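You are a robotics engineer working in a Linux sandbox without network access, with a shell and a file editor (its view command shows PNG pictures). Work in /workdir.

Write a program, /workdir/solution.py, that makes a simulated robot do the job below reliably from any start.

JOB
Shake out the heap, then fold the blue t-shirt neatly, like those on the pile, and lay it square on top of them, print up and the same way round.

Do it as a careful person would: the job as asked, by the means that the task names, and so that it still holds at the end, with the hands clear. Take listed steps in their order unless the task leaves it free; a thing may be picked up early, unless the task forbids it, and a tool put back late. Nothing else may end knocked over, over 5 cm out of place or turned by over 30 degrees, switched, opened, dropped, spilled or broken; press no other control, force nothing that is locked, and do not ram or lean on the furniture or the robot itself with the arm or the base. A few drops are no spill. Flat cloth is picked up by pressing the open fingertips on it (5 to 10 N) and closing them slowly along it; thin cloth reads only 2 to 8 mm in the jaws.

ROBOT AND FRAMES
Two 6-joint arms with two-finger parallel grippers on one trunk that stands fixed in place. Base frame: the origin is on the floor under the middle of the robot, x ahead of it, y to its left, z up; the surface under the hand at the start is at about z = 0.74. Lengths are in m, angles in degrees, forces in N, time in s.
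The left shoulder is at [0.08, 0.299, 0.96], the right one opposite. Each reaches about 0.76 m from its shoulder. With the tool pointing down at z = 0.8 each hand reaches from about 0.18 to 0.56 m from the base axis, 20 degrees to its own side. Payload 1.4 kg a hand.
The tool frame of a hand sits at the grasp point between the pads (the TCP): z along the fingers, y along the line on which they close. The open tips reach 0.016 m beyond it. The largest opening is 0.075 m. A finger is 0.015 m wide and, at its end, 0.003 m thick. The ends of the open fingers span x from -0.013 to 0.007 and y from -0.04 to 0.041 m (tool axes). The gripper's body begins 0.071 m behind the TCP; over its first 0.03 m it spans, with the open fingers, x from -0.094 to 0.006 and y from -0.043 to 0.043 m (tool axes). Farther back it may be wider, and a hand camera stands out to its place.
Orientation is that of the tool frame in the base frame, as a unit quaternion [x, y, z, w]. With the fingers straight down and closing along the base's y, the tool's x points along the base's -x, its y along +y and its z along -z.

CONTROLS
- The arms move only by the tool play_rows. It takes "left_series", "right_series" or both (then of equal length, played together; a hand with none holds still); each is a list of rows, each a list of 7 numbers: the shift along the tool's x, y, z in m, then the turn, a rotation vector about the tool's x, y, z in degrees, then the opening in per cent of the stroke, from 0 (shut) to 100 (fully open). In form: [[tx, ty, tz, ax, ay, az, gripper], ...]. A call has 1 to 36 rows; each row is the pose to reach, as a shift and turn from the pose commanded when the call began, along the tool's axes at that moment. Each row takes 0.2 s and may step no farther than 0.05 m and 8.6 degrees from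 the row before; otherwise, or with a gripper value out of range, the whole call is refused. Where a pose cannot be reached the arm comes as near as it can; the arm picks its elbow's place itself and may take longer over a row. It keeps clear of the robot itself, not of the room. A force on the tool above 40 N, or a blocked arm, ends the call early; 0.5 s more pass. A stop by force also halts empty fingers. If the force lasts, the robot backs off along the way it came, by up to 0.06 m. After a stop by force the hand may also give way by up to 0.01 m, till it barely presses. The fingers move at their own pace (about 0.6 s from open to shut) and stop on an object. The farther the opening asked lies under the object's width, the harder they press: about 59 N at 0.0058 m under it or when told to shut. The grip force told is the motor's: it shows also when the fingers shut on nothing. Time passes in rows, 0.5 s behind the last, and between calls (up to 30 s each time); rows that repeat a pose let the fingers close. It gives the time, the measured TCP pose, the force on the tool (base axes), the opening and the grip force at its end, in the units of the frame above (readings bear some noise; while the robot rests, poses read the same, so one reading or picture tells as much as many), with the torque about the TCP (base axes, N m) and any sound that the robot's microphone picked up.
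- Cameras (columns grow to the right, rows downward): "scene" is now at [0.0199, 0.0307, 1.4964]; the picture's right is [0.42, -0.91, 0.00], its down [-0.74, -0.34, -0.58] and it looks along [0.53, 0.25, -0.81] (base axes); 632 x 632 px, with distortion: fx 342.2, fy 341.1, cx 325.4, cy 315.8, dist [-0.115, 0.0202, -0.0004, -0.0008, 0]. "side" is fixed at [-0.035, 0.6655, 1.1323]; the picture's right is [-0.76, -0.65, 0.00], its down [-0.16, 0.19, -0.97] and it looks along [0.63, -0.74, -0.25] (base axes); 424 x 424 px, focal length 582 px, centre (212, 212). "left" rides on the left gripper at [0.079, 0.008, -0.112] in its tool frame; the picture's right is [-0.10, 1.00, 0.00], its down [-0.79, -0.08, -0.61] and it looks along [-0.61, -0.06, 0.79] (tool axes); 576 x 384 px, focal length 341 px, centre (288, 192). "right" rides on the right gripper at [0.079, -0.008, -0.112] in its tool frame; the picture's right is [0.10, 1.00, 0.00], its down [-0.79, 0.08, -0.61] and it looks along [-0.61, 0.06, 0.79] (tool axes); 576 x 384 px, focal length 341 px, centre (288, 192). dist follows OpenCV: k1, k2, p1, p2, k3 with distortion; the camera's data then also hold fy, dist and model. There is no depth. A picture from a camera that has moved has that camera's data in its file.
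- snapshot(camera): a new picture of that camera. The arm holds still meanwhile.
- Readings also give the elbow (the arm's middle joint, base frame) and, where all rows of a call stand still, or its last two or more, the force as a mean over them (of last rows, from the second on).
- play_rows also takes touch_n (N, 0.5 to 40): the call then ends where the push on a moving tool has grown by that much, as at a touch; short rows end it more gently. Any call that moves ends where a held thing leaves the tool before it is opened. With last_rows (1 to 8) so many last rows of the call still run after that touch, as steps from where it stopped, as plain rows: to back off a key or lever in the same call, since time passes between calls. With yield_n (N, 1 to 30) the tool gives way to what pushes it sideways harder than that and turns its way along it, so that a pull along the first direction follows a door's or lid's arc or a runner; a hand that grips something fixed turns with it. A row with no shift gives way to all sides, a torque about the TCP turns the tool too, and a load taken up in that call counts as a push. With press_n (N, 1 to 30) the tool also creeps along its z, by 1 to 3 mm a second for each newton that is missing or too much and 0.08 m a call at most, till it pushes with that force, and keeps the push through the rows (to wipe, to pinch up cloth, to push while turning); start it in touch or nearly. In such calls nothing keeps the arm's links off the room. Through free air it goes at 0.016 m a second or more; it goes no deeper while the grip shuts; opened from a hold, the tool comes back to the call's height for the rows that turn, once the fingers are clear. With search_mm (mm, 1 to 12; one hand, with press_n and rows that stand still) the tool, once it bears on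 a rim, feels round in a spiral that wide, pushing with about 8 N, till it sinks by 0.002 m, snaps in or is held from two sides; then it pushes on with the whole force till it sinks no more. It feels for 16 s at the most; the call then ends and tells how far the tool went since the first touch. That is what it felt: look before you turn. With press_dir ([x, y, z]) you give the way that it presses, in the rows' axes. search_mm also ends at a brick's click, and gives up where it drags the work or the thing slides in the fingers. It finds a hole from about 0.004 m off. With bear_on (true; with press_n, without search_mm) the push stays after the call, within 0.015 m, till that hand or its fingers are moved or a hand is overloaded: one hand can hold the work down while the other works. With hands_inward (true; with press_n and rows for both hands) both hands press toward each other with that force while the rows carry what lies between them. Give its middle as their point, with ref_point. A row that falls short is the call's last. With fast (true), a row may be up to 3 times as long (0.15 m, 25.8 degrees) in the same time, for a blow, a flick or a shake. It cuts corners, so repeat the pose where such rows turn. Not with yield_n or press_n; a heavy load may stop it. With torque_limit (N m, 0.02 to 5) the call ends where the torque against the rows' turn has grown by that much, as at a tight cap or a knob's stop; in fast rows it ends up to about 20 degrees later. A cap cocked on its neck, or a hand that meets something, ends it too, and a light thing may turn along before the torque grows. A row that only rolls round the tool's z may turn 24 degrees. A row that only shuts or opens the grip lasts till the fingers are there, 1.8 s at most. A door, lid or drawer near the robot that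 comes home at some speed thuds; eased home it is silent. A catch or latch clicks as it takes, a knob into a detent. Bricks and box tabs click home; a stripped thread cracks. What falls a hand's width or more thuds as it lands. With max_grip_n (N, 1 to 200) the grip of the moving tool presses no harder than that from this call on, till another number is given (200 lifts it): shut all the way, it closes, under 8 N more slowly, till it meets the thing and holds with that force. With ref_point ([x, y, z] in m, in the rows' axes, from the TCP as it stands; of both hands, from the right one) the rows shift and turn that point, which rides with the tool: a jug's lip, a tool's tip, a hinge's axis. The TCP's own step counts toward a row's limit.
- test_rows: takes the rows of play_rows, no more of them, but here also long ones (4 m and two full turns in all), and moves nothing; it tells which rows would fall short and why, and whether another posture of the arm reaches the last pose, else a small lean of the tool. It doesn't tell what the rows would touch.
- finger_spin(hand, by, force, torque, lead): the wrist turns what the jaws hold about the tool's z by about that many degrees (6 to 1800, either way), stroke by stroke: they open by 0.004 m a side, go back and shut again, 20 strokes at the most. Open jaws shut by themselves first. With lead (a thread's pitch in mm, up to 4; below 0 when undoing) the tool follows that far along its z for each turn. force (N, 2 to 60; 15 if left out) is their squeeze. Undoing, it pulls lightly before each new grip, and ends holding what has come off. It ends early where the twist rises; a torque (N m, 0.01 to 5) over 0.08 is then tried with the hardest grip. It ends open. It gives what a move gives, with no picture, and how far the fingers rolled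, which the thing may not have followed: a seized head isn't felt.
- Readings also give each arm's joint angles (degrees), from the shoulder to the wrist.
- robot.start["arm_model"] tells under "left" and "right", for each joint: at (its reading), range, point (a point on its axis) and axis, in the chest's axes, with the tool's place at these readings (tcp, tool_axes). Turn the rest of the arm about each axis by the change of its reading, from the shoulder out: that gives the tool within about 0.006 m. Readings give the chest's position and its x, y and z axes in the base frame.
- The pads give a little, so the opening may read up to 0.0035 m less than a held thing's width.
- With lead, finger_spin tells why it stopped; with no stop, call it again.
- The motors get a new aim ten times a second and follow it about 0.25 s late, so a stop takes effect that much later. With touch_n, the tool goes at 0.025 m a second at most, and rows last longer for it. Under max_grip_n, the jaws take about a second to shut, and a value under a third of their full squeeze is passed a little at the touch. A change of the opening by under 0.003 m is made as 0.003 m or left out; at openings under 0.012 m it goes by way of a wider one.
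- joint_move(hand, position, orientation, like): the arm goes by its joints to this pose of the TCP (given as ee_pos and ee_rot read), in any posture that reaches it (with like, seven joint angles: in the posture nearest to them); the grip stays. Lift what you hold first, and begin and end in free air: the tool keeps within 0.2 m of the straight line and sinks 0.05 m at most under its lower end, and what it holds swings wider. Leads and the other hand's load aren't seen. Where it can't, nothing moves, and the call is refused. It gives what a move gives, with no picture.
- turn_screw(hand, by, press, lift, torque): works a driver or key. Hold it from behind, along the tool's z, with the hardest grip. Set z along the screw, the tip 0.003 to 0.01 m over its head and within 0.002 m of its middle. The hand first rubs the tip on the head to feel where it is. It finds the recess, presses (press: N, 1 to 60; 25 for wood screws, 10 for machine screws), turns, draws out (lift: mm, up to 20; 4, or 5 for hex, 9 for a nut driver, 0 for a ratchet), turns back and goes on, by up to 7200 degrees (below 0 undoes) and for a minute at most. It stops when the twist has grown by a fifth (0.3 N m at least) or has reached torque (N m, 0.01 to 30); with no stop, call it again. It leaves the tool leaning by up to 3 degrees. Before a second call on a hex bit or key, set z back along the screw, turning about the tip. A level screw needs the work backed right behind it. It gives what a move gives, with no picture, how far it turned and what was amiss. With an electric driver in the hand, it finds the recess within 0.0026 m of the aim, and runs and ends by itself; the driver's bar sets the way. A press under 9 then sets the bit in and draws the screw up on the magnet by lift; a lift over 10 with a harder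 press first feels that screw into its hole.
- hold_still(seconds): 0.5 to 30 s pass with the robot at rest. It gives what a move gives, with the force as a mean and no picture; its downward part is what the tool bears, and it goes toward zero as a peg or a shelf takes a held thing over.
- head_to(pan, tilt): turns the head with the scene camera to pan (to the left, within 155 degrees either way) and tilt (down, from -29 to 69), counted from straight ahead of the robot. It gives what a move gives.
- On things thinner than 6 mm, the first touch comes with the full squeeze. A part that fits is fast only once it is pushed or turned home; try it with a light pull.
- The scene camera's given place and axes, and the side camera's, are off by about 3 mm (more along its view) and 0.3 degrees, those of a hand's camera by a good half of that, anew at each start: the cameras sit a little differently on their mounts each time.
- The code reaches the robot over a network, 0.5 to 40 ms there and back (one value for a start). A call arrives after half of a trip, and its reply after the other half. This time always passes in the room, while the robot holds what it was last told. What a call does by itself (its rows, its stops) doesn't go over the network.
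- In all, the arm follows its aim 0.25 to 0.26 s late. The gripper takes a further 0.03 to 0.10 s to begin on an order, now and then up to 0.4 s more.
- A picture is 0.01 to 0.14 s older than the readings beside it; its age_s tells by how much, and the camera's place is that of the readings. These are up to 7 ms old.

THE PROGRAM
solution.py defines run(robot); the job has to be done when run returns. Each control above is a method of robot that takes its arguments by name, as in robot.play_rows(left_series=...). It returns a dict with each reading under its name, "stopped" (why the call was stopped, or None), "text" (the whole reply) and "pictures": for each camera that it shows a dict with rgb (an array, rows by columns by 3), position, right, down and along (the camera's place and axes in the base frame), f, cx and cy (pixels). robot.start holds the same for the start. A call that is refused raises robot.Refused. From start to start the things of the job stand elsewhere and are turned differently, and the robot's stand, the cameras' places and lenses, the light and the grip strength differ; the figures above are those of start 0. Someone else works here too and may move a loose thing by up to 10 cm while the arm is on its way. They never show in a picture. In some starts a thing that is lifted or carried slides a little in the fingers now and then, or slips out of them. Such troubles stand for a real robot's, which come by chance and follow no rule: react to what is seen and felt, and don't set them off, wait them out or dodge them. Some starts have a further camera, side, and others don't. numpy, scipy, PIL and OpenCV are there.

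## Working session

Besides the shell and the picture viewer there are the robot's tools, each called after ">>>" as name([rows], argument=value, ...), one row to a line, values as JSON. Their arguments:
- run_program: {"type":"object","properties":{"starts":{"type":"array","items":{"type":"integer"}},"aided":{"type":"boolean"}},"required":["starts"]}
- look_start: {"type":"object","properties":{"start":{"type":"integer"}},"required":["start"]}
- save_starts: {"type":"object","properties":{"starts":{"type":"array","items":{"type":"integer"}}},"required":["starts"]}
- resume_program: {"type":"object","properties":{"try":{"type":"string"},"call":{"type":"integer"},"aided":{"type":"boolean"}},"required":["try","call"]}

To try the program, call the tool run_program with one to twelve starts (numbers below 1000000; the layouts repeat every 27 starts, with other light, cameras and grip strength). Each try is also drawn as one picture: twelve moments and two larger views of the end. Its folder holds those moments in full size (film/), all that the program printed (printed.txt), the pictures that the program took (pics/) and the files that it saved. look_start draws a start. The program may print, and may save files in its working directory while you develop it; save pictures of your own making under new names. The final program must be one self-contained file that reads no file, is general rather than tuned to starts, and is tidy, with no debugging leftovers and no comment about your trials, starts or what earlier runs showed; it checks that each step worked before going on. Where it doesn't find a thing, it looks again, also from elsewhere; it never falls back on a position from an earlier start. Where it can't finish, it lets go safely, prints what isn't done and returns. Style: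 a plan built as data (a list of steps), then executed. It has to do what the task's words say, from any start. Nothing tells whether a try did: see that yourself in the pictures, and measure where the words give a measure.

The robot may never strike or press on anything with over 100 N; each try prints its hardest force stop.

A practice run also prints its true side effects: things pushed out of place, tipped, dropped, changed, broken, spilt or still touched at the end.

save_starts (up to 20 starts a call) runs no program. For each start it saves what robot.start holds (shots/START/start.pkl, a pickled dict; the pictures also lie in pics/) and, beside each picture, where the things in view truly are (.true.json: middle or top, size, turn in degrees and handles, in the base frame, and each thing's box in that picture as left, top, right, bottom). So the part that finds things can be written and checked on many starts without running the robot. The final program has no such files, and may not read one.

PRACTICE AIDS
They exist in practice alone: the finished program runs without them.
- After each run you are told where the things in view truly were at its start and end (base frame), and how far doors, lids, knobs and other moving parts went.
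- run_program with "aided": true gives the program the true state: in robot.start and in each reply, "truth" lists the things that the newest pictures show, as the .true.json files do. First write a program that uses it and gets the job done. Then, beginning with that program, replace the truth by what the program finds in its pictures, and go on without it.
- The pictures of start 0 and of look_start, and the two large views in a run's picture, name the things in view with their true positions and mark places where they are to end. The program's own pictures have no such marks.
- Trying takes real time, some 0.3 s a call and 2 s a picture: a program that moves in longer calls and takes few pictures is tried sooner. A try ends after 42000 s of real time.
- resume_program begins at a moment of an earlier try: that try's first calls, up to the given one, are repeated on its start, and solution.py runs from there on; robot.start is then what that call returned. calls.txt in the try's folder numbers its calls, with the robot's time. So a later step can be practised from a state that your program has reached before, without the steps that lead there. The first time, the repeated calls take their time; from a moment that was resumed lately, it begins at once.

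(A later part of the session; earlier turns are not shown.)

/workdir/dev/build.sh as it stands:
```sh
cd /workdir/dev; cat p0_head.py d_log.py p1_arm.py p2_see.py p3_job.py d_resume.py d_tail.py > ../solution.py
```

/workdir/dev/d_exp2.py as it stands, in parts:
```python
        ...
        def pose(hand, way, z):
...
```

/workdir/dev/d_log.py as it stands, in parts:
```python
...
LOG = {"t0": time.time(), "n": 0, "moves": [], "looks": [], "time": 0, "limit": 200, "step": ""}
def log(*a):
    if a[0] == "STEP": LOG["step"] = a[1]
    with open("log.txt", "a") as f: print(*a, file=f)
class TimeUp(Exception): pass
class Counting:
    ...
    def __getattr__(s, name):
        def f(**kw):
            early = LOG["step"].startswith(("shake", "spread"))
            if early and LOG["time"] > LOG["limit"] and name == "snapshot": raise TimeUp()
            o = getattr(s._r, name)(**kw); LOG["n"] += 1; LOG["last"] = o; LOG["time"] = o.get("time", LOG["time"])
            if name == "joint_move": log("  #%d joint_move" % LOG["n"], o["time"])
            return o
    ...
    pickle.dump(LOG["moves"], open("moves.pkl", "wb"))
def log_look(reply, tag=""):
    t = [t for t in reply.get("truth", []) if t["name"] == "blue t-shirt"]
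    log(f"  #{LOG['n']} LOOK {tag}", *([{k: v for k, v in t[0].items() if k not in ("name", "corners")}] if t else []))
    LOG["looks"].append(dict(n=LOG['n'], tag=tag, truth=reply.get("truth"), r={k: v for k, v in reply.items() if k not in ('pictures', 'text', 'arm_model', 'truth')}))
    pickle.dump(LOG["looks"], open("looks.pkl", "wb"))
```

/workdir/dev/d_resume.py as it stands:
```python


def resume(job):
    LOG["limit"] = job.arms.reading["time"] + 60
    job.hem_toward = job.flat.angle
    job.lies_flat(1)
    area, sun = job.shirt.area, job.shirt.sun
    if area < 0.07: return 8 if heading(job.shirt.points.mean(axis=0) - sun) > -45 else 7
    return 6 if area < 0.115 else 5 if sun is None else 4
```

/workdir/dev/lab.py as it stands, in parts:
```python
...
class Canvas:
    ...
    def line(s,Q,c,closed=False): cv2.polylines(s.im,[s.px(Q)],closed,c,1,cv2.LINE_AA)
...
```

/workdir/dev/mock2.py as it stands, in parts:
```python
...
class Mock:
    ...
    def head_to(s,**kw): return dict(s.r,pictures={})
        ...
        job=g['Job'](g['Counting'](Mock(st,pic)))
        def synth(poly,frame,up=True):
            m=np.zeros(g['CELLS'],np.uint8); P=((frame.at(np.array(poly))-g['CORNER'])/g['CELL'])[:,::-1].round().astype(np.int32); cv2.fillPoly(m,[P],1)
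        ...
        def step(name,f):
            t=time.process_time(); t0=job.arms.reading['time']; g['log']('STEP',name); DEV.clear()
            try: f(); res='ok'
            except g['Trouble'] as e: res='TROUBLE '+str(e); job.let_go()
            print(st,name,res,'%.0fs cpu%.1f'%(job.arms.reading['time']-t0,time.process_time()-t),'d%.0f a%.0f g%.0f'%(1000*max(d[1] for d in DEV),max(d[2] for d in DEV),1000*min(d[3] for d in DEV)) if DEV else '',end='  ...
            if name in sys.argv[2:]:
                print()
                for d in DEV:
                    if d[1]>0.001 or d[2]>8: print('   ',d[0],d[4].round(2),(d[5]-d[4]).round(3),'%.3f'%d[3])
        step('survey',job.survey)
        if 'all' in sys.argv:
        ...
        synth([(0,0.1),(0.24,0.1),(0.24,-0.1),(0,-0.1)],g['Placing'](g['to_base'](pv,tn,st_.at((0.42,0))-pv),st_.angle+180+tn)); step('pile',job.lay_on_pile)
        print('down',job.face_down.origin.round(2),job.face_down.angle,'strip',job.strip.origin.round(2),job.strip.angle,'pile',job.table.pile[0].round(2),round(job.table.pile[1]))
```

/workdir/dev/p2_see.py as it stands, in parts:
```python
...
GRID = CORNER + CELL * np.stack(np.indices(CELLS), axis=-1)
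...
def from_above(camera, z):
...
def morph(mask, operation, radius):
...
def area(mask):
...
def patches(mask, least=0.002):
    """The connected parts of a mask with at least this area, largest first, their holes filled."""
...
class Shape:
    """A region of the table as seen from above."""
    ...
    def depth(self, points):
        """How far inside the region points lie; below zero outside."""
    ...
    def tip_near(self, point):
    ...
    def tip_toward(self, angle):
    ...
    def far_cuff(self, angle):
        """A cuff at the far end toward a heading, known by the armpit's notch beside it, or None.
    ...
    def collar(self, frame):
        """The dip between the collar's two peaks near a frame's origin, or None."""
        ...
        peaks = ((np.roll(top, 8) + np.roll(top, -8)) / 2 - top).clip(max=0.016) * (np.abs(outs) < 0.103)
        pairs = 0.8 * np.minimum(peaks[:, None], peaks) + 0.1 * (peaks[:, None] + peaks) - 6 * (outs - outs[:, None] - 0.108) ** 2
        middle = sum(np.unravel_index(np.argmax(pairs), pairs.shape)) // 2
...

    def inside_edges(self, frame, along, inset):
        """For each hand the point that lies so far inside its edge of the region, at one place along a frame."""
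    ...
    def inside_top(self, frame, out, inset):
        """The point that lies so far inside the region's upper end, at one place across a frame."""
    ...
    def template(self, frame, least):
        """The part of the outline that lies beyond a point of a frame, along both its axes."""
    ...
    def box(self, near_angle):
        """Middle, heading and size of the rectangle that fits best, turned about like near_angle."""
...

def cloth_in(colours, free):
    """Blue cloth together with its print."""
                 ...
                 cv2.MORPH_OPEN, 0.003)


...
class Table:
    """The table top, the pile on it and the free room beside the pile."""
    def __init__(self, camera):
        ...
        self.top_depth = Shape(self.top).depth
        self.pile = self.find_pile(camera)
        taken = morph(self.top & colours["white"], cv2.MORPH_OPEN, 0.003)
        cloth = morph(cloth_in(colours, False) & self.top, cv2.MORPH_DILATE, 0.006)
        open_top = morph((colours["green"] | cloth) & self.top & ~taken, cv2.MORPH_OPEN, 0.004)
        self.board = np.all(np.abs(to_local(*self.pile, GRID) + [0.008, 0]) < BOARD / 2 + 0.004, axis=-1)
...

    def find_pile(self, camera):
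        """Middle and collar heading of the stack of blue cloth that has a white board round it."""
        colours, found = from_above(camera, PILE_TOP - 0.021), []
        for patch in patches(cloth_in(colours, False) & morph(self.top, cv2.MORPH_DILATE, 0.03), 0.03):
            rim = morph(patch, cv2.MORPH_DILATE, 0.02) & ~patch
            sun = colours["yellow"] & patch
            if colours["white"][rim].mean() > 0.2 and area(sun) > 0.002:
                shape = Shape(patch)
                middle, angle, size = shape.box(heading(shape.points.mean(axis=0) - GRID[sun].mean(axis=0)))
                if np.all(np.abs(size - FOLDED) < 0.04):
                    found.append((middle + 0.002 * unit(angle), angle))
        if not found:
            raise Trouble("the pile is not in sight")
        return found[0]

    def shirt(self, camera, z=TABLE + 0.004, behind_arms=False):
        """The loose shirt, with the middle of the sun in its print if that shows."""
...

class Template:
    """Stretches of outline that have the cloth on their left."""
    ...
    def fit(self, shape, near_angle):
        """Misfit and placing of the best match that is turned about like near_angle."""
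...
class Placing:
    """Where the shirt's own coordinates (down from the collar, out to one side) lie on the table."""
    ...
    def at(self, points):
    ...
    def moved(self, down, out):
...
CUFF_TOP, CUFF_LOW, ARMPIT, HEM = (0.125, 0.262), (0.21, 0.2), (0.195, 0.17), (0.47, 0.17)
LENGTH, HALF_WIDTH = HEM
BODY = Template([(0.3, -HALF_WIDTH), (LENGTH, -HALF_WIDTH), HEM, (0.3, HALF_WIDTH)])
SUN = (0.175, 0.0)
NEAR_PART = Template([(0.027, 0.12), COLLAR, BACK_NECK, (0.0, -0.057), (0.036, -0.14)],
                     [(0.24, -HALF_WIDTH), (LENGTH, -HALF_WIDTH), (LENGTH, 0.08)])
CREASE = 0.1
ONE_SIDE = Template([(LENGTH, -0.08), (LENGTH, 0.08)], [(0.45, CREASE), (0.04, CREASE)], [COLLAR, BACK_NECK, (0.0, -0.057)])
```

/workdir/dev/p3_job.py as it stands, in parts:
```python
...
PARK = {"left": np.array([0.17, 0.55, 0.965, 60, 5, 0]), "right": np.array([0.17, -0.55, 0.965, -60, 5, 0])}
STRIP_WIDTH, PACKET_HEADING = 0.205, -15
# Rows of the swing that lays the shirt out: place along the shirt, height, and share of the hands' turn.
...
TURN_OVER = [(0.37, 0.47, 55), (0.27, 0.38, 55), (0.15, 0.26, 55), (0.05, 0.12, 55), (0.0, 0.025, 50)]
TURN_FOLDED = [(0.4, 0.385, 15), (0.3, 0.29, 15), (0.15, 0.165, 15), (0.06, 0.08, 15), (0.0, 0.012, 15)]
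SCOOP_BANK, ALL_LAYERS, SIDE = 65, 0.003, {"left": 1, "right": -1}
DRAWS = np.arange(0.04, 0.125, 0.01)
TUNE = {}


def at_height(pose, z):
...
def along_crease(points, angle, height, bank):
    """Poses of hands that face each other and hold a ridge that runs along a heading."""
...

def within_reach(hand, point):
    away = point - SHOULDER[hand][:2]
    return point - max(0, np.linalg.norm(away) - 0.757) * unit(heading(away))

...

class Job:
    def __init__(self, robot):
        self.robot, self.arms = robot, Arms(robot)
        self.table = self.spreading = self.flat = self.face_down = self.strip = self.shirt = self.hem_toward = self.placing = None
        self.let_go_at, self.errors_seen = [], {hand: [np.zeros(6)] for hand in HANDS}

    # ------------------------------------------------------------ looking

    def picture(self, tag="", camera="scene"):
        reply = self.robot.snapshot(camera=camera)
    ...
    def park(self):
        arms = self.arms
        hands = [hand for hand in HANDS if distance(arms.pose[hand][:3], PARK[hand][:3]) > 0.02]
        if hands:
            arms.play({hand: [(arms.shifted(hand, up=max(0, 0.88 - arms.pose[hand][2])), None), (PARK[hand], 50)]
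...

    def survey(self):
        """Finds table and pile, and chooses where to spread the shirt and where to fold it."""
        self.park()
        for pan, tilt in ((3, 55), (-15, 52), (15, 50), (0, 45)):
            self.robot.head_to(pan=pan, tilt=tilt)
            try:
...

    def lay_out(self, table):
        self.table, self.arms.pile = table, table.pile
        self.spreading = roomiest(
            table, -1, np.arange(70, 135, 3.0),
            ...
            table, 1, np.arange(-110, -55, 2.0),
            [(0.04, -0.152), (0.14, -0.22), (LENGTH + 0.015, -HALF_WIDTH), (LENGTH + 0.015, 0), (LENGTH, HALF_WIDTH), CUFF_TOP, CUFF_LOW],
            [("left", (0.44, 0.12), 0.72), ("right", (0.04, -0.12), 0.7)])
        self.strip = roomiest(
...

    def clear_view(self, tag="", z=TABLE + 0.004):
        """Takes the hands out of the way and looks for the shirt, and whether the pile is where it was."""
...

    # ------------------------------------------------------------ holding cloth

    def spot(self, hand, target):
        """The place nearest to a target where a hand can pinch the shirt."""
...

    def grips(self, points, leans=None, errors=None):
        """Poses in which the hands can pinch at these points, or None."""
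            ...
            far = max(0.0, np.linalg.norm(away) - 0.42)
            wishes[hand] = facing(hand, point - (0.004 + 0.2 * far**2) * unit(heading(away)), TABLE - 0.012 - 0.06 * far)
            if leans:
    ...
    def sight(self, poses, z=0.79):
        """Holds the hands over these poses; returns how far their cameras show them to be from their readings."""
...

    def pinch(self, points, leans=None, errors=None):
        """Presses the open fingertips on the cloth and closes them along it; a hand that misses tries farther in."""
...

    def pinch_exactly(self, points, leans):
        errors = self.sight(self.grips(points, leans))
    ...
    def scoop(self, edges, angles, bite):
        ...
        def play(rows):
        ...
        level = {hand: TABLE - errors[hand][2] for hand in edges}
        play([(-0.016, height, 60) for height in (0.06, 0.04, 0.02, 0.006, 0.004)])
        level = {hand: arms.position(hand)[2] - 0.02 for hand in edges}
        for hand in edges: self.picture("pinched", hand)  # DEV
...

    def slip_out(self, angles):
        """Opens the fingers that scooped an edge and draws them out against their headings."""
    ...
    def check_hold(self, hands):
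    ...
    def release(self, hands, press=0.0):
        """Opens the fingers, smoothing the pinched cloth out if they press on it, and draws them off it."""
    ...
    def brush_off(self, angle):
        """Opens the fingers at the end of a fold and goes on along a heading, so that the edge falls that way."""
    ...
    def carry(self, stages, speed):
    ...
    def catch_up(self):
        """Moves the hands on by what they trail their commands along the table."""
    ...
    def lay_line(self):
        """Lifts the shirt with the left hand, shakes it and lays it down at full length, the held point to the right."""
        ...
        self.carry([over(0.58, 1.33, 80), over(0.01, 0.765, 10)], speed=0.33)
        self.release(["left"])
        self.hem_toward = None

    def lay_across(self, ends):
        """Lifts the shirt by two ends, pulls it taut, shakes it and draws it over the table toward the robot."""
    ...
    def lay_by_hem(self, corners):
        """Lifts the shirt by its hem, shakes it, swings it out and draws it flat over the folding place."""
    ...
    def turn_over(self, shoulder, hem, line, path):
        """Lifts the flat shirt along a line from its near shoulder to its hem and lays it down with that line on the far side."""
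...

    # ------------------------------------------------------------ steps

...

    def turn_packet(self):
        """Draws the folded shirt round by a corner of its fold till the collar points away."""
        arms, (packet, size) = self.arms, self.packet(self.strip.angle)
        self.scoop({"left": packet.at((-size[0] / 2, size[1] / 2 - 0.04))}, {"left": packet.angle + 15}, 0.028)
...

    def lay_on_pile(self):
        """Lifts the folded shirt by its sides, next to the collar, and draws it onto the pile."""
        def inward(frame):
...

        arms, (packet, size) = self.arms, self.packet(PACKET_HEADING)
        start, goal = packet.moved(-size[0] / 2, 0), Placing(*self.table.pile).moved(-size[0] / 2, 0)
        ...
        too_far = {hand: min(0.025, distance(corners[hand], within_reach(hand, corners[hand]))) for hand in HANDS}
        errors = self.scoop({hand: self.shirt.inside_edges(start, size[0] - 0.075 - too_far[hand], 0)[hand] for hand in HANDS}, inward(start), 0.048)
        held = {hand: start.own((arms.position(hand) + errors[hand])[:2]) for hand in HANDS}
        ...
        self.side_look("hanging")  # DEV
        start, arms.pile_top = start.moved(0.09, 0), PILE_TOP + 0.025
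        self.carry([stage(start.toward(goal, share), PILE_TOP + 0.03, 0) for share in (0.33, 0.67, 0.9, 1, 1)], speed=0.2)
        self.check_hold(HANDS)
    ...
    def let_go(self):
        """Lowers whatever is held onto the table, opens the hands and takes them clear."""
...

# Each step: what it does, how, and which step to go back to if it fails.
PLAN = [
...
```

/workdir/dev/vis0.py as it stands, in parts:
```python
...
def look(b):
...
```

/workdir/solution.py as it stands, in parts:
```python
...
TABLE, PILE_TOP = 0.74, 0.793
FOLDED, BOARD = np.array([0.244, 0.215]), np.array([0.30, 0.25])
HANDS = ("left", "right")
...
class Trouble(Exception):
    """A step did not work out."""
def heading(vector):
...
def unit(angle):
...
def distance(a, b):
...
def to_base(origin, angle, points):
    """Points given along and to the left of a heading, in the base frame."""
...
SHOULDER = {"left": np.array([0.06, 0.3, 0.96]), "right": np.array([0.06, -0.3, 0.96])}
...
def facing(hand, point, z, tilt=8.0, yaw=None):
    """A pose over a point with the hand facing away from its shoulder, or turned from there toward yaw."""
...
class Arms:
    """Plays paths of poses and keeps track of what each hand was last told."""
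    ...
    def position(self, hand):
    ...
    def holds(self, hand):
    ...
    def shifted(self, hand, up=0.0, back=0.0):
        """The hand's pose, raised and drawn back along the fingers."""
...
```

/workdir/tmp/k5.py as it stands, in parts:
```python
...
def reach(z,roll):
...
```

View /workdir/tmp/a.jpg

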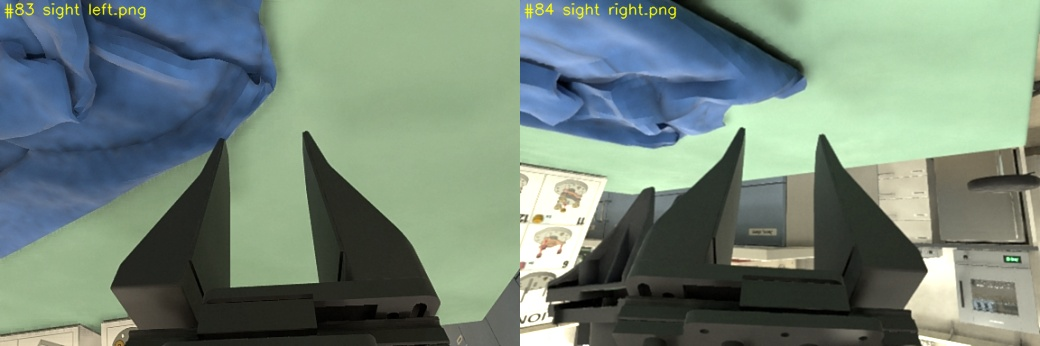

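```bash
cd /workdir; cat > dev/ed.py <<'P'
def sub(path, old, new, count=1):
    path='/workdir/dev/'+path; s=open(path).read(); assert s.count(old)>=1,(path,old); assert count!=1 or s.count(old)==1,(path,old,'many'); open(path,'w').write(s.replace(old,new))
def between(path, a, b, new):
    path='/workdir/dev/'+path; s=open(path).read(); i=s.index(a); j=s.index(b,i) if b else len(s); open(path,'w').write(s[:i]+new+s[j:])
P
python3 - <<'P'
exec(open('/workdir/dev/ed.py').read())
sub('p2_see.py','- 6 * (outs - outs[:, None] - 0.108) ** 2','- 8 * (outs - outs[:, None] - 0.103) ** 2')
sub('p2_see.py','''        self.pile = self.find_pile(camera)
''','''        self.pile = self.find_pile(camera)
        if self.pile is None:
            raise Trouble("the pile is not in sight")
''')
between('p2_see.py','    def find_pile','    def shirt','''    def find_pile(self, camera):
        """Middle and collar heading of the stack of blue cloth that has a white board round it, or None."""
        colours = from_above(camera, PILE_TOP - 0.021)
        for patch in patches(cloth_in(colours, False) & morph(self.top, cv2.MORPH_DILATE, 0.03), 0.03):
            rim = morph(patch, cv2.MORPH_DILATE, 0.02) & ~patch
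            sun = colours["yellow"] & patch
            if colours["white"][rim].mean() > 0.2 and area(sun) > 0.002:
                shape = Shape(patch)
                middle, angle, size = shape.box(heading(shape.points.mean(axis=0) - GRID[sun].mean(axis=0)))
                if np.all(np.abs(size - FOLDED) < 0.04):
                    return middle + 0.002 * unit(angle), angle
        return None

''')
between('p2_see.py','    def shirt(self','class Template','''    def shirt(self, camera, z, behind_arms=False):
        """The loose shirt beside the pile, or None."""
        colours = from_above(camera, z)
        room = morph(self.top, cv2.MORPH_DILATE, 0.03) & ~morph(self.taken, cv2.MORPH_DILATE, 0.004)
        parts = patches(cloth_in(colours, self.free.field > 0.012) & room, 0.002 if behind_arms else 0.008)
        parts = [part for part in parts if self.top[part].mean() > 0.5]
        return Cloth(np.any(parts, axis=0) if behind_arms else parts[0], colours, z) if parts else None

    def stack(self, camera, z):
        """The pile together with whatever cloth lies on it, or None."""
        colours = from_above(camera, z)
        parts = [part for part in patches(cloth_in(colours, False), 0.02) if area(part & self.board) > 0.01]
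        return Cloth(parts[0], colours, z) if parts else None


''')
sub('p2_see.py','''def cloth_in(colours, free):''','''class Cloth(Shape):
    """A shirt as seen from above, with the middle of the sun in its print if that shows."""

    def __init__(self, mask, colours, z):
        super().__init__(mask)
        sun = morph(colours["yellow"] & mask, cv2.MORPH_CLOSE, 0.008)
        letters = morph(colours["white"] & (self.field > 0.01) & ~morph(sun, cv2.MORPH_DILATE, 0.008), cv2.MORPH_OPEN, 0.003)
        self.sun, self.sun_area = GRID[sun].mean(axis=0) if area(sun) > 0.001 else None, area(sun)
        self.marks = {colour: (Shape(part), z) for colour, part in (("green", mask), ("yellow", sun), ("white", letters)) if part.any()}


def cloth_in(colours, free):''')

J='p3_job.py'
sub(J,'STRIP_WIDTH, PACKET_HEADING = 0.205, -15','STRIP_WIDTH, PACKET_HEADING, SHOULDER_REACH = 0.21, -15, 0.615')
sub(J,'TUNE = {}\n','')
between(J,'class Job:','    # ------------------------------------------------------------ looking','''class Job:
    def __init__(self, robot):
        self.robot, self.arms = robot, Arms(robot)
        self.table = self.spreading = self.flat = self.face_down = self.strip = None
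        self.view = self.shirt = self.hem_toward = self.sun_due = None
        self.shaken, self.layings, self.draws = False, 0, 0
        self.let_go_at, self.errors_seen = [], {hand: [np.zeros(6)] for hand in HANDS}

''')
between(J,'    def survey(self):','    def lay_out','')
sub(J,'''    def lay_out(self, table):
''','''    def lay_out(self, table):
        """Chooses where to spread the shirt and where to fold it."""
''')
sub(J,'''            [(0.04, -0.152), (0.14, -0.22), (LENGTH + 0.015, -HALF_WIDTH), (LENGTH + 0.015, 0), (LENGTH, HALF_WIDTH), CUFF_TOP, CUFF_LOW],
            [("left", (0.44, 0.12), 0.72), ("right", (0.04, -0.12), 0.7)])''','''            [(0.04, -0.152), (0.14, -0.2), (LENGTH + 0.015, -HALF_WIDTH), (LENGTH + 0.015, 0), (LENGTH, HALF_WIDTH), CUFF_TOP, CUFF_LOW],
            [("left", (0.44, 0.12), 0.72), ("right", (0.04, -0.12), 0.72), ("right", (0.46, -0.12), 0.5), ("right", (0.48, 0.19), 0.72)])''')
between(J,'    def clear_view','    # ------------------------------------------------------------ holding','''    def look(self):
        """Takes the hands out of the way and looks for the shirt, and whether the pile is where it was."""
        self.park()
        self.view, self.shirt = self.picture(), None
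        pile = self.table.find_pile(self.view) if self.sun_due is None else None
        if pile and distance(pile[0], self.table.pile[0]) > 0.015:
            self.lay_out(Table(self.view))
        shirt = self.table.shirt(self.view, TABLE)
        self.shirt = shirt and self.table.shirt(self.view, TABLE + min(0.0007 / shirt.area, 0.012))

''')
sub(J,'''    def grips(self, points, leans=None, errors=None):''','''    def grips(self, points, leans=None, errors=None, level=TABLE):''')
sub(J,'TABLE - 0.012 - 0.06 * far','level - 0.012 - 0.06 * far')
between(J,'    def pinch(self','    def pinch_exactly','''    def pinch(self, points, leans=None, errors=None, level=TABLE):
        """Presses the open fingertips on the cloth and closes them along it; a hand that misses tries farther in."""
        arms, middle = self.arms, self.shirt.points.mean(axis=0)
        for attempt in range(3):
            poses = self.grips(points, leans, errors, level)
            if poses is None:
                raise Trouble("the cloth is out of reach")
            if any(arms.pose[hand][2] > level + 0.06 for hand in poses):
                arms.play({hand: [(at_height(pose, level + up), 50) for up in (0.11, 0.07)] for hand, pose in poses.items()}, speed=0.5)
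            arms.play({hand: [(at_height(pose, level + up), 50 + 15 * attempt) for up in (0.05, 0.03, 0.01, -0.003, pose[2] - level - 0.003 * attempt)]
                       + [(None, None), (None, 0)] for hand, pose in poses.items()})
            points = {hand: point + 0.014 * unit(heading(middle - point)) for hand, point in points.items() if not arms.holds(hand)}
            if not points:
                return
            log("  MISS", list(points))  # DEV
            for hand in points: self.picture("missed", hand)  # DEV
        raise Trouble("the fingers catch no cloth")

''')
between(J,'    # ------------------------------------------------------------ steps','    def turn_packet','''    # ------------------------------------------------------------ choosing where to hold

    def reachable(self, tips):
        points = {hand: self.spot(hand, tip) for hand, tip in tips.items()}
        return points if all(distance(tips[hand], points[hand]) < 0.025 for hand in tips) and self.grips(points) else None

    def hem_grips(self, tolerance):
        """Points in the corners of the hem, or None."""
        shirt = self.shirt
        if self.hem_toward is None or shirt.area < 0.08:
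            return None
        misfit, body = BODY.fit(shirt, self.hem_toward)
        log("  body misfit %.4f area %.3f" % (misfit, shirt.area), body.at((LENGTH, 0)), body.angle)  # DEV
        tips = {hand: shirt.tip_near(body.at((LENGTH, SIDE[hand] * HALF_WIDTH))) for hand in HANDS}
        return self.reachable(tips) if misfit < tolerance else None

    def cuff_grips(self):
        """Points at the ends of the two sleeves, when one shows at the far end and the other was just let go; or None."""
        cuff = self.hem_toward == self.spreading.angle - 90 and self.shirt.far_cuff(self.hem_toward)
        if not cuff:
            return None
        ends = (self.let_go_at[0], cuff[0]) if cuff[1] > 0 else (cuff[0], self.let_go_at[1])
        points = self.reachable({hand: self.shirt.tip_near(end + 0.2 * (end - np.mean(ends, axis=0))) for hand, end in zip(HANDS, ends)})
        return points if points and distance(*points.values()) > 0.3 else None

    def loose_end(self):
        """Where to take the shirt next: the end that hung lowest, if that is in reach."""
        turns = (-90, 0, 90) if self.hem_toward == self.spreading.angle - 90 else (0, -90, 90) if self.hem_toward is None else (60, -60)
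        points = next(filter(None, (self.reachable({"left": self.shirt.tip_toward(self.spreading.angle + turn)}) for turn in turns)), None)
        return points["left"] if points else self.spot("left", self.spreading.at((0.35, 0.15)))

    def shoulders(self, strip):
        """Points in the upper corners of the strip."""
        return {hand: self.shirt.inside_top(strip, strip.own(point)[1], 0.016) for hand, point in self.shirt.inside_edges(strip, 0.04, 0.022).items()}

    def follow(self, template, guess):
        """Where a part of the shirt's outline has got to, seen past the arms that hold it."""
        shirt = self.table.shirt(self.picture("drawn"), TABLE + 0.007, behind_arms=True)
        if shirt is None:
            raise Trouble("the shirt is not in sight")
        return template.follow(shirt, guess)[1]

    # ------------------------------------------------------------ checks: each returns what the next step needs, or nothing

    def sees_things(self):
        return self.table and (self.shirt or self.sun_due is not None)

    def lies_beside_pile(self):
        return self.shirt and self.sun_due is None and self.grips({"left": self.spot("left", SHOULDER["left"][:2])})

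    def is_shaken(self):
        return self.shaken and self.lies_beside_pile()

    def shows_hem(self):
        if self.layings >= 5:
            return None
        return self.hem_grips(0.008 if self.layings else 0.0047 if self.cuff_grips() else 0.0065)

    def lies_flat(self):
        if self.shirt.sun is None and 0 < self.layings < 6 and self.shirt.area > 0.12:
            return NEAR_PART.fit(self.shirt, self.flat.angle)[1]
        return self.lies_on_back()

    def lies_on_back(self):
        shirt = self.shirt
        if not self.layings or shirt.sun_area < 0.005 or shirt.area < 0.11:
            return None
        misfit, body = NEAR_PART.fit(shirt, self.flat.angle)
        collar = shirt.collar(body)
        log("  flat misfit %.4f area %.3f sun %.4f" % (misfit, shirt.area, shirt.sun_area), body.origin, body.angle, body.own(shirt.sun))  # DEV
        if collar is None or misfit > 0.007 or distance(body.own(shirt.sun), SUN) > 0.03 or distance(collar, shirt.sun) < 0.135:
            return None
        shoulder = Placing(shirt.sun, heading(shirt.sun - collar)).at((0.028 - SUN[0], -0.005 - CREASE))
        log("  shoulder depth %.3f" % shirt.depth(shoulder))  # DEV
        return (shoulder, body.at((LENGTH, -0.02 - CREASE))) if shirt.depth(shoulder) > -0.012 else None

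    def has_one_side_in(self):
        shirt = self.shirt
        if shirt.sun is not None or not 0.12 < shirt.area < 0.155:
            return None
        misfit, body = ONE_SIDE.fit(shirt, self.face_down.angle)
        collar = shirt.collar(body)
        log("  one side misfit %.4f area %.3f" % (misfit, shirt.area), body.origin, body.angle, collar is not None and body.own(collar))  # DEV
        return body if misfit < 0.0056 and collar is not None and abs(body.own(collar)[1] + 0.004) < 0.02 else None

    def is_strip(self):
        shirt = self.shirt
        middle, angle, size = shirt.box(self.strip.angle)
        strip = Placing(middle, angle).moved(-size[0] / 2, 0)
        collar = shirt.collar(strip)
        log("  strip", strip.origin, angle, size, "fill %.2f" % (shirt.area / size.prod()), collar is not None and strip.own(collar))  # DEV
        neat = np.all(np.abs(size - (LENGTH, STRIP_WIDTH)) < (0.025, 0.02)) and shirt.area > 0.88 * size.prod()
        return (strip, size[0]) if neat and shirt.sun is None and (collar is None or abs(strip.own(collar)[1]) < 0.028) else None

    def strip_is_near(self):
        found = self.is_strip()
        return found if found and distance(self.shoulders(found[0])["right"], SHOULDER["right"][:2]) < SHOULDER_REACH + 0.025 + 0.02 * self.draws else None

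    def is_packet(self):
        shirt = self.shirt
        if shirt.sun_area < 0.0045:
            return None
        middle, angle, size = shirt.box(heading(shirt.points.mean(axis=0) - shirt.sun))
        packet = Placing(middle, angle)
        sticking_out = (np.abs(packet.own(shirt.outline)) - size / 2).max()
        log("  packet", middle, angle, size, "fill %.2f out %.3f" % (shirt.area / size.prod(), sticking_out), packet.own(shirt.sun))  # DEV
        neat = np.all(np.abs(size - FOLDED) < 0.024) and shirt.area > 0.86 * size.prod() and sticking_out < 0.018
        return (packet, size) if neat and abs(packet.own(shirt.sun)[1]) < 0.022 else None

    def packet_points_away(self):
        found = self.is_packet()
        return found if found and abs(found[0].angle - PACKET_HEADING) < 20 else None

    def lies_on_pile(self):
        stack = self.sun_due is not None and not self.shirt and self.table.stack(self.view, PILE_TOP + 0.015)
        if not stack or stack.sun is None:
            return False
        pile = Placing(*self.table.pile)
        own = pile.own(stack.outline)
        log("  stack", own.min(axis=0) + FOLDED / 2, own.max(axis=0) - FOLDED / 2, "sun %.4f" % stack.sun_area, pile.own(stack.sun) - pile.own(self.sun_due))  # DEV
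        return True

    # ------------------------------------------------------------ steps

    def survey(self, _):
        """Turns the head till it sees table, pile and shirt."""
        self.park()
        for pan, tilt in ((3, 55), (15, 50), (-15, 52), (0, 45), (0, 65)):
            self.robot.head_to(pan=pan, tilt=tilt)
            view = self.picture("survey")
            try:
                self.lay_out(Table(view))
            except Trouble:
                continue
            if self.table.shirt(view, TABLE):
                return
        raise Trouble("the pile and the shirt are not both in sight")

    def fetch(self, _):
        """Lifts the shirt with the right hand, off the pile if it lies there, and puts it down in front of the robot."""
        if self.shirt:
            self.pinch({"right": self.spot("right", self.shirt.points.mean(axis=0))})
        else:
            self.shirt, pile = self.table.stack(self.view, PILE_TOP + 0.015), Placing(*self.table.pile)
            middle = pile.at(pile.own(self.shirt.points.mean(axis=0)).clip(-0.04, 0.04))
            self.pinch({"right": within_reach("right", middle, 0.62)}, level=PILE_TOP + 0.002)
        self.carry([{"right": self.arms.shifted("right", up=0.2)}]
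                   + [{"right": facing("right", self.spreading.at((along, 0.12)), z, tilt)} for along, z, tilt in ((0.1, 1.3, 80), (0.3, 1.25, 80), (0.3, 0.79, 10))], speed=0.3)
        self.check_hold(["right"])
        self.release(["right"])
        self.sun_due, self.shaken = None, False

    def shake_out(self, _):
        """Lifts the heap by its near edge, shakes it and lays it down in a line."""
        shirt = self.shirt
        self.pinch({"left": self.spot("left", shirt.tip_toward(heading(SHOULDER["left"][:2] / 2 - shirt.points.mean(axis=0))))})
        self.lay_line()
        self.shaken = True

    def spread(self, _):
        """Lays the shirt out by its cuffs, or else by two ends that lie far apart."""
        ends = self.cuff_grips()
        if not ends:
            self.pinch({"left": self.loose_end()})
            self.lay_line()
            LOG["tag"] = "line"  # DEV
            self.look()
            if not self.shirt:
                raise Trouble("the shirt is not in sight")
            ends = {hand: self.spot(hand, self.shirt.tip_toward(self.spreading.angle + turn)) for hand, turn in zip(HANDS, (0, 180))}
        if distance(*ends.values()) > 0.3:
            self.lay_across(ends)

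    def turn_on_back(self, body):
        self.layings += 1
        self.turn_over(*body.at([(0.04, -0.14), (LENGTH, -0.15)]), self.flat.moved(0, 0.21), TURN_OVER)

    def fold_far_side(self, crease):
        """Lifts the shirt along a crease, so that the side beyond it falls behind, and lays it on its face."""
        self.turn_over(*crease, self.face_down.moved(0, CREASE), TURN_FOLDED)

    def fold_near_side(self, body):
        """Takes the near cuff and hem corner, draws the shirt closer by them and turns that side over onto the back."""
        def stage(frame, own, height, bank):
            return along_crease({hand: frame.at(own[k]) - errors[hand][:2] for k, hand in enumerate(HANDS)}, frame.angle, height, bank)

        arms, shirt = self.arms, self.shirt
        points = {"left": self.spot("left", shirt.tip_toward(body.angle - 100)),
                  "right": self.spot("right", shirt.tip_near(body.at((LENGTH + 0.01, -HALF_WIDTH - 0.01))))}
        own = np.array([body.own(points[hand]) for hand in HANDS])
        log("  own", own.ravel())  # DEV
        own[1, 0] = max(own[1, 0], LENGTH - 0.018)
        errors = self.pinch_exactly(points, {"left": (body.angle, 5), "right": (body.angle + 180, 5)})
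        goal = self.strip.moved(self.strip.own(body.origin)[0] / 2, max(0, 0.225 - self.strip.at(own[0])[0]))
        self.carry([{hand: at_height(arms.pose[hand], TABLE + 0.014) for hand in HANDS}, stage(goal, own, 0.018, -10),
                    stage(goal, own, (0.1, 0.018), -10), stage(goal, own + [[0, 0.02], [0, 0]], (0.09, 0.018), -10)], speed=0.15)
        far_edge = [body.own(shirt.inside_edges(body, along, 0.002)["left"])[1] for along in (0.1, 0.41)]
        body = self.follow(shirt.template(body, (-1, -0.04)), goal.moved(0, -0.015))
        first = np.array([body.own((arms.position(hand) + errors[hand])[:2]) for hand in HANDS])
        flat = np.array([[first[0, 0], own[0, 1]], first[1]])
        last = flat * [1, -1] + np.outer(np.subtract(far_edge, STRIP_WIDTH), [0, 2]) + [[0.012, -0.006], [0.0, -0.012]]
        log("  drawn", body.origin, body.angle, first.ravel(), last.ravel())  # DEV
        self.carry([stage(body, (first + last) / 2 + cos * (first - last) / 2, 0.016 + np.array([1 if cos > 0 else sin, sin]) * (0.006 + 0.3 * (last - flat)[:, 1]), 12 * cos - 22)
                    for cos, sin in map(unit, range(30, 181, 30))], speed=0.15)
        self.catch_up()
        self.check_hold(HANDS)
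        self.picture("draped")  # DEV
        self.brush_off(body.angle + 90)
        self.hem_toward, self.layings, self.draws = None, 0, 0

    def draw_closer(self, found):
        """Swings the strip's upper end toward the robot, so that the right hand reaches its near shoulder."""
        def swung(point, turn):
            return to_base(pivot, turn, point - pivot)

        strip, length = found
        self.draws += 1
        pivot, point, shoulder = strip.at((length - 0.08, 0)), self.shirt.inside_edges(strip, 0.075, 0.01)["right"], self.shoulders(strip)["right"]
        turn = next((turn for turn in range(3, 20) if swung(point, turn)[0] < 0.26
                     or distance(swung(shoulder, turn), SHOULDER["right"][:2]) < SHOULDER_REACH), 20)
        self.pinch_exactly({"left": point}, {"left": (strip.angle + 90, 5)})
        first = self.arms.pose["left"]
        last = first + [*(swung(point, turn + 2) - point), 0, turn, 0, 0]
        self.carry([{"left": at_height(pose, TABLE + 0.012)} for pose in (first, last, last)], speed=0.1)
        self.release(["left"], press=0.015)

    def fold_in_half(self, found):
        """Takes the shoulders, draws the strip taut by them and lays them on the corners of the hem."""
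        arms, shirt, (strip, length) = self.arms, self.shirt, found
        angle, shoulders, draw = strip.angle, self.shoulders(strip), 0.05 * unit(strip.angle + 180)
        log("  shoulders", shoulders)  # DEV
        leans = {"left": (angle + 65, 25), "right": (angle + 100, 15)}
        last_errors = self.sight(self.grips(shirt.inside_edges(strip, length - 0.115, 0.03), leans))
        errors = self.pinch_exactly(shoulders, {"left": (angle + 65, 3), "right": (angle + 122, 20)})
        first = {hand: arms.pose[hand] + [*draw, 0, 0, 0, 0] for hand in HANDS}
        self.carry([{hand: at_height(poses[hand], TABLE + 0.022 - errors[hand][2]) for hand in HANDS} for poses in (arms.pose, first)], speed=0.15)
        drawn = self.follow(shirt.template(strip, (0.185, -1)), strip.moved(-0.05, 0))
        hem = drawn.moved(length - 0.002, strip.own(sum(shirt.inside_edges(strip, length - 0.05, 0).values()) / 2)[1])
        held = {hand: (arms.position(hand) + errors[hand])[:2] for hand in HANDS}
        log("  hem", hem.origin, hem.angle, [hem.own(held[hand]) for hand in HANDS], [strip.own(shoulders[hand]) for hand in HANDS])  # DEV
        landing = {hand: hem.at((0.004 * SIDE[hand] - 0.024 - strip.own(shoulders[hand])[0], (hem.own(held[hand]) + strip.own(shoulders[hand]))[1] / 2 - 0.003))
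                   for hand in HANDS}
        last = {hand: np.array([*landing[hand] - last_errors[hand][:2], 0, *leans[hand], bank]) for hand, bank in zip(HANDS, (0, 30))}
        self.carry([{hand: at_height(first[hand] + share * (last[hand] - first[hand]), TABLE + height - last_errors[hand][2]) for hand in HANDS}
                    for share, height in ((0.1, 0.1), (0.3, 0.16), (0.5, 0.17), (0.7, 0.135), (0.9, 0.07), (1, 0.022))], speed=0.2)
        self.catch_up()
        self.check_hold(HANDS)
        self.picture("draped")  # DEV
        self.brush_off(hem.angle)

''')
sub(J,'def turn_packet(self):','def turn_packet(self, found):')
sub(J,'self.arms, self.packet(self.strip.angle)','self.arms, found')
sub(J,'def lay_on_pile(self):','def lay_on_pile(self, found):')
sub(J,'self.arms, self.packet(PACKET_HEADING)','self.arms, found')
sub(J,'''        start, arms.pile_top = start.moved(0.09, 0), PILE_TOP + 0.025
''','''        start, arms.pile_top, self.sun_due = start.moved(0.09, 0), PILE_TOP + 0.025, to_base(*self.table.pile, packet.own(self.shirt.sun))
''')
sub(J,'''        self.park()
        self.picture("final")  # DEV
''','''        self.park()  # DEV
''')
sub(J,'''def within_reach(hand, point):
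    away = point - SHOULDER[hand][:2]
    return point - max(0, np.linalg.norm(away) - 0.757)''','''def within_reach(hand, point, reach=0.757):
    away = point - SHOULDER[hand][:2]
    return point - max(0, np.linalg.norm(away) - reach)''')
sub(J,'''        self.release(["left"])
        self.hem_toward = None''','''        self.release(["left"])
        self.hem_toward, self.layings = None, 0''')
sub(J,'''        arms = self.arms
        self.pinch(corners)''','''        arms = self.arms
        self.layings += 1
        self.pinch(corners)''')
sub(J,'self.sun_due, self.shaken = None, False','self.sun_due, self.shaken, self.arms.pile_top = None, False, PILE_TOP')
between(J,'# Each step: what it does','','''# Each step: its name, its action, the check that shows it done, and how often it may be tried.
PLAN = [
    ("find the pile and the shirt", Job.survey, Job.sees_things, 3),
    ("bring the shirt in front of the robot", Job.fetch, Job.lies_beside_pile, 6),
    ("shake out the heap", Job.shake_out, Job.is_shaken, 8),
    ("spread the shirt", Job.spread, Job.shows_hem, 40),
    ("swing it out flat", Job.lay_by_hem, Job.lies_flat, 20),
    ("turn it on its back", Job.turn_on_back, Job.lies_on_back, 14),
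    ("fold its far side in", Job.fold_far_side, Job.has_one_side_in, 12),
    ("fold its near side in", Job.fold_near_side, Job.is_strip, 10),
    ("draw it closer", Job.draw_closer, Job.strip_is_near, 12),
    ("fold it in half", Job.fold_in_half, Job.is_packet, 10),
    ("turn it round", Job.turn_packet, Job.packet_points_away, 10),
    ("lay it on the pile", Job.lay_on_pile, Job.lies_on_pile, 8),
]
ON_TABLE = range(1, len(PLAN) - 1)


def next_step(job, tried):
    """The step that follows the last one whose result is in view, and what that one's check has found."""
    def check(step):
        return (step not in ON_TABLE or job.shirt and job.sun_due is None) and PLAN[step][2](job)

    step, found = next(((step + 1, found) for step in range(tried, -1, -1) if (found := check(step))), (0, None))
    if step == tried + 1 and step in ON_TABLE and (ahead := check(step)):
        return step + 1, ahead
    return step, found


def run(robot):
    robot = Counting(robot)  # DEV
    job, step, found, tries = Job(robot), 0, None, [0] * len(PLAN)
    while step < len(PLAN):
        name, action, _, most_tries = PLAN[step]
        if tries[step] == most_tries:
            print(f"Not done: {', '.join(name for name, *_ in PLAN[step:])}.")
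            return
        tries[step] += 1
        log("STEP", name, "t", job.arms.reading["time"])  # DEV
        try:
            action(job, found)
        except (Trouble, robot.Refused) as trouble:
            print(f"Could not {name}: {trouble}.")
            log("TROUBLE", trouble)  # DEV
        job.let_go()
        LOG["tag"] = TAGS[step]  # DEV
        if job.table:
            job.look()
        if step == 0 and robot.start["time"] > 0: step = resume(job)  # DEV
        step, found = next_step(job, step)
''')
sub('d_log.py','''def log_look(reply, tag=""):
''','''TAGS = ["heap", "heap", "laid", "laid", "flat", "flat", "one side", "strip", "strip", "packet", "packet", "final"]
def log_look(reply, tag=""):
    tag = tag or LOG["tag"]
''')
sub('d_log.py','''if early and LOG["time"] > LOG["limit"] and name == "snapshot": raise TimeUp()''','''if LOG["time"] > LOG["limit"] + (0 if early else 60 if LOG["step"].startswith(("swing", "turn it on")) else 250) and LOG.pop("fresh", 0): raise TimeUp()
            LOG["fresh"] = 0''')
sub('d_log.py','''LOG["step"] = a[1]''','''LOG["step"] = a[1]; LOG["fresh"] = 1''')
open('/workdir/dev/d_resume.py','w').write('''

def resume(job):
    LOG["limit"] = job.arms.reading["time"]
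    job.hem_toward, job.shaken, job.layings = job.flat.angle, True, 1
    return len(PLAN) - 2
''')
P
sh dev/build.sh; python3 -c "import ast;ast.parse(open('/workdir/solution.py').read())"; sed -n '/STEP turn it/,$p' runs/027_start112/log.txt | grep -v "LOOK\|grips" | cut -c1-110 | head -60
```

```text
STEP turn it round t 137.6
  #82 t=140.2 real=1522 rows=9 gap=0.040
      l [0.17  0.55  0.965] y60 t5 b0 err=[-3  8 -2] F=[-2 -4 -4] w=36.1
      r [ 0.17  -0.55   0.965] y-60 t5 b0 err=[ 5 -3  2] F=[-1  5 -4] w=36.1
  packet [ 0.486 -0.012] -76.5 [0.234 0.225]
  #84 t=142.2 real=1524 rows=6
      l [0.529 0.118 0.86 ] y28 t0 b-65 err=[-9  6 -7] F=[-6  0  2] w=45.0
  #85 t=143.7 real=1525 rows=5
      l [0.519 0.13  0.76 ] y28 t0 b-65 err=[-4  1 20] F=[-9  4 10] w=44.7
  #87 t=145.2 real=1538 rows=5
      l [0.537 0.097 0.776] y28 t0 b-65 err=[0 3 9] F=[-6  2  3] w=45.0
  #89 t=147.1 real=1561 rows=5
      l [0.54  0.092 0.752] y28 t0 b-65 err=[ 2  1 13] F=[-5  2  6] w=3.6
  #91 t=150.3 real=1605 rows=13
      l [0.353 0.183 0.76 ] y90 t0 b-23 err=[22 -7  9] F=[ 4  0 -2] w=3.6
  #93 t=151.8 real=1622 rows=5
      l [0.276 0.204 0.82 ] y90 t0 b-23 err=[15 -5  5] F=[0 2 1] w=33.8
STEP lay it on the pile t 151.8
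  #94 t=153.4 real=1625 rows=5
      l [0.17  0.55  0.965] y60 t5 b0 err=[ 5  1 -4] F=[-2 -4 -1] w=36.7
  packet [0.433 0.074] -16.5 [0.229 0.223]
  #96 t=155.9 real=1627 rows=6
      l [0.502 0.169 0.86 ] y24 t0 b-65 err=[-10   5  -3] F=[-5 -2  2] w=44.7
      r [ 0.442 -0.036  0.86 ] y-56 t0 b65 err=[-6  2 -5] F=[-2 -2  3] w=45.2
  #97 t=157.8 real=1628 rows=7
      l [0.493 0.181 0.76 ] y24 t0 b-65 err=[-7  0 18] F=[-8  2  9] w=44.5
      r [ 0.427 -0.052  0.744] y-56 t0 b59 err=[0 3 3] F=[ 1  0 -5] w=45.2
  #100 t=159.3 real=1637 rows=5
      l [0.517 0.128 0.774] y24 t0 b-65 err=[-5  1  8] F=[-6  1  5] w=44.7
      r [ 0.475 -0.02   0.743] y-56 t0 b65 err=[ 4 -1 10] F=[-2 -3  4] w=45.2
  #103 t=166.1 real=1727 rows=5
      l [0.519 0.122 0.75 ] y24 t0 b-65 err=[ 0  0 15] F=[-7  0  5] w=4.4
      r [ 0.48  -0.016  0.719] y-56 t0 b65 err=[ 6  1 16] F=[-2 -2  7] w=4.2
  held {'left': array([0.185, 0.073]), 'right': array([ 0.19 , -0.064])}
  #106 t=168.8 real=1763 rows=11
      l [0.409 0.155 1.033] y24 t0 b-65 err=[  9   1 -11] F=[ 0 -1 -2] w=4.4
      r [0.373 0.019 1.021] y-56 t0 b65 err=[3 5 1] F=[ 1  0 -4] w=4.2
  #109 t=172.2 real=1800 rows=14
      l [ 0.252 -0.257  1.033] y40 t0 b-65 err=[-4  1  2] F=[-2  8 -2] w=4.4
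      r [ 0.249 -0.397  1.021] y-52 t12 b59 err=[-1  2 -3] F=[ 2  5 -2] w=4.2
  #111 t=175.3 real=1836 rows=13
      l [ 0.457 -0.258  0.827] y40 t0 b-65 err=[-9 -1  7] F=[-6  6  3] w=4.4
      r [ 0.46  -0.399  0.811] y-40 t0 b65 err=[-9  2  0] F=[-4  4  2] w=4.2
  #112 t=176.1 real=1845 rows=1
      l [ 0.466 -0.257  0.827] y40 t0 b-65 err=[-6 -3 11] F=[-7  6  3] w=4.4
      r [ 0.469 -0.4    0.811] y-40 t0 b65 err=[-4 -2  1] F=[-5  4  3] w=4.2
  #116 t=177.6 real=1861 rows=5
      l [ 0.415 -0.196  0.887] y40 t0 b-65 err=[ -3  -2 -20] F=[ 5 -5 -2] w=33.3
      r [ 0.418 -0.462  0.871] y-40 t0 b65 err=[ 9 -1 -7] F=[-1  3  0] w=34.3
  #117 t=179.9 real=1866 rows=9
      l [0.17  0.55  0.965] y60 t5 b0 err=[16 -3  1] F=[-1 -2 -1] w=36.4
      r [ 0.17  -0.55   0.965] y-60 t5 b0 err=[ 9  0 -3] F=[ 2 -4  2] w=37.2
END 179.9
```

```bash
cd /workdir; python3 - <<'P'
exec(open('/workdir/dev/ed.py').read())
J='p3_job.py'
sub(J,'SCOOP_BANK, ALL_LAYERS, SIDE = 65,','SCOOP_BANK, ALL_LAYERS, SIDE = 62,')
sub(J,'''        play([(-0.016, height, 60) for height in (0.06, 0.04, 0.02, 0.006, 0.004)])
''','''        play([(-0.018, height, 60) for height in (0.06, 0.04, 0.022, 0.012, 0.01)])
        self.touch_down(list(edges))
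''')
sub(J,'''    def slip_out(self, angles):''','''    def touch_down(self, hands):
        """Lowers each hand step by step till it sinks no more."""
        arms = self.arms
        for _ in range(4):
            heights = {hand: arms.position(hand)[2] for hand in hands}
            arms.play({hand: [(arms.shifted(hand, up=-0.007), None)] for hand in hands})
            hands = [hand for hand in hands if arms.position(hand)[2] < heights[hand] - 0.003]
            if not hands:
                return

    def slip_out(self, angles):''')
sub(J,'inward(start), 0.048)','inward(start), 0.054)')
sub(J,'size[0] - 0.075 - too_far','size[0] - 0.079 - too_far')
between('mock2.py',"        def synth(","        DEV=[]",'''        def synth(poly,frame,up=True,sun=None):
            m=np.zeros(g['CELLS'],np.uint8); P=((frame.at(np.array(poly))-g['CORNER'])/g['CELL'])[:,::-1].round().astype(np.int32); cv2.fillPoly(m,[P],1)
            sh=g['Shape'](m>0); sh.sun=frame.at(sun or g['SUN']) if up else None; sh.sun_area=0.006*up; sh.marks={}; g['reading_error']=lambda *a:np.zeros(6); job.table.shirt=lambda cam,z=0,behind_arms=0:sh; job.shirt=sh; return sh
''')
between('mock2.py',"            try: f(); res","            print(st,name",'''            try: f(); res='ok'
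            except g['Trouble'] as e: res='TROUBLE '+str(e)
            job.let_go()
''')
between('mock2.py',"        step('survey'","        print('down'",'''        step('survey',lambda:job.survey(0)); g['LOG']['tag']='x'; job.look()
        if 'all' in sys.argv:
            job.shirt=None; step('fetch',lambda:job.fetch(0))
            synth(full,job.flat,False); step('shake',lambda:job.shake_out(0)); job.hem_toward=job.flat.angle; step('spread',lambda:job.spread(0))
            def hem1():
                job.lay_across({'left':job.spreading.at((0.45,0.33)),'right':job.spreading.at((0.02,0.04))}); job.park()
                job.lay_by_hem({'left':job.spreading.at((0.4,0.27)),'right':job.spreading.at((0.1,0.27))}); job.park()
            step('hem1',hem1); step('swing',lambda:job.lay_by_hem(job.shows_hem())); step('back',lambda:job.turn_on_back(job.lies_flat()))
        synth(full,job.flat,True); job.layings=1
        step('far',lambda:job.fold_far_side(job.lies_on_back()))
        synth([(0.02,0),(0,0.057),(0.018,0.103),(0.47,0.103)]+[(a,-b) for a,b in half[::-1]],job.face_down,False); step('near',lambda:job.fold_near_side(job.has_one_side_in()))
        st_=job.strip.moved(job.strip.own(job.face_down.origin)[0],0)
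        rect=[(0.01,0.1),(0.47,0.1),(0.47,-0.1),(0.01,-0.1)]
        synth(rect,st_,False); step('closer',lambda:job.draw_closer(job.is_strip()))
        st_=g['Placing'](st_.at((0.39,0)),st_.angle+6).moved(-0.39,0)
        synth(rect,st_,False); step('half',lambda:job.fold_in_half(job.is_strip()))
        synth([(0,0.1),(0.24,0.1),(0.24,-0.1),(0,-0.1)],g['Placing'](st_.at((0.42,0)),st_.angle+180)); step('turn',lambda:job.turn_packet(job.is_packet()))
        pv=st_.at((0.28,-0.115)); tn=g['PACKET_HEADING']-st_.angle
        synth([(0,0.1),(0.24,0.1),(0.24,-0.1),(0,-0.1)],g['Placing'](g['to_base'](pv,tn,st_.at((0.42,0))-pv),st_.angle+180+tn)); step('pile',lambda:job.lay_on_pile(job.packet_points_away()))
        print('flat',job.flat.origin.round(2),job.flat.angle,end=' ')
''')
P
sh dev/build.sh; python3 dev/mock2.py 0,1,2,3,8,16 all 2>&1 | sed 's/ cpu[0-9.]*//g; s/ ok//g'
```

```text
0 survey 2s d0 a6 g35 | 0 fetch 13s d0 a30 g35 | Traceback (most recent call last):
  File "/workdir/dev/mock2.py", line 75, in <module>
    synth(full,job.flat,False); step('shake',lambda:job.shake_out(0)); job.hem_toward=job.flat.angle; step('spread',lambda:job.spread(0))
          ^^^^
NameError: name 'full' is not defined
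```

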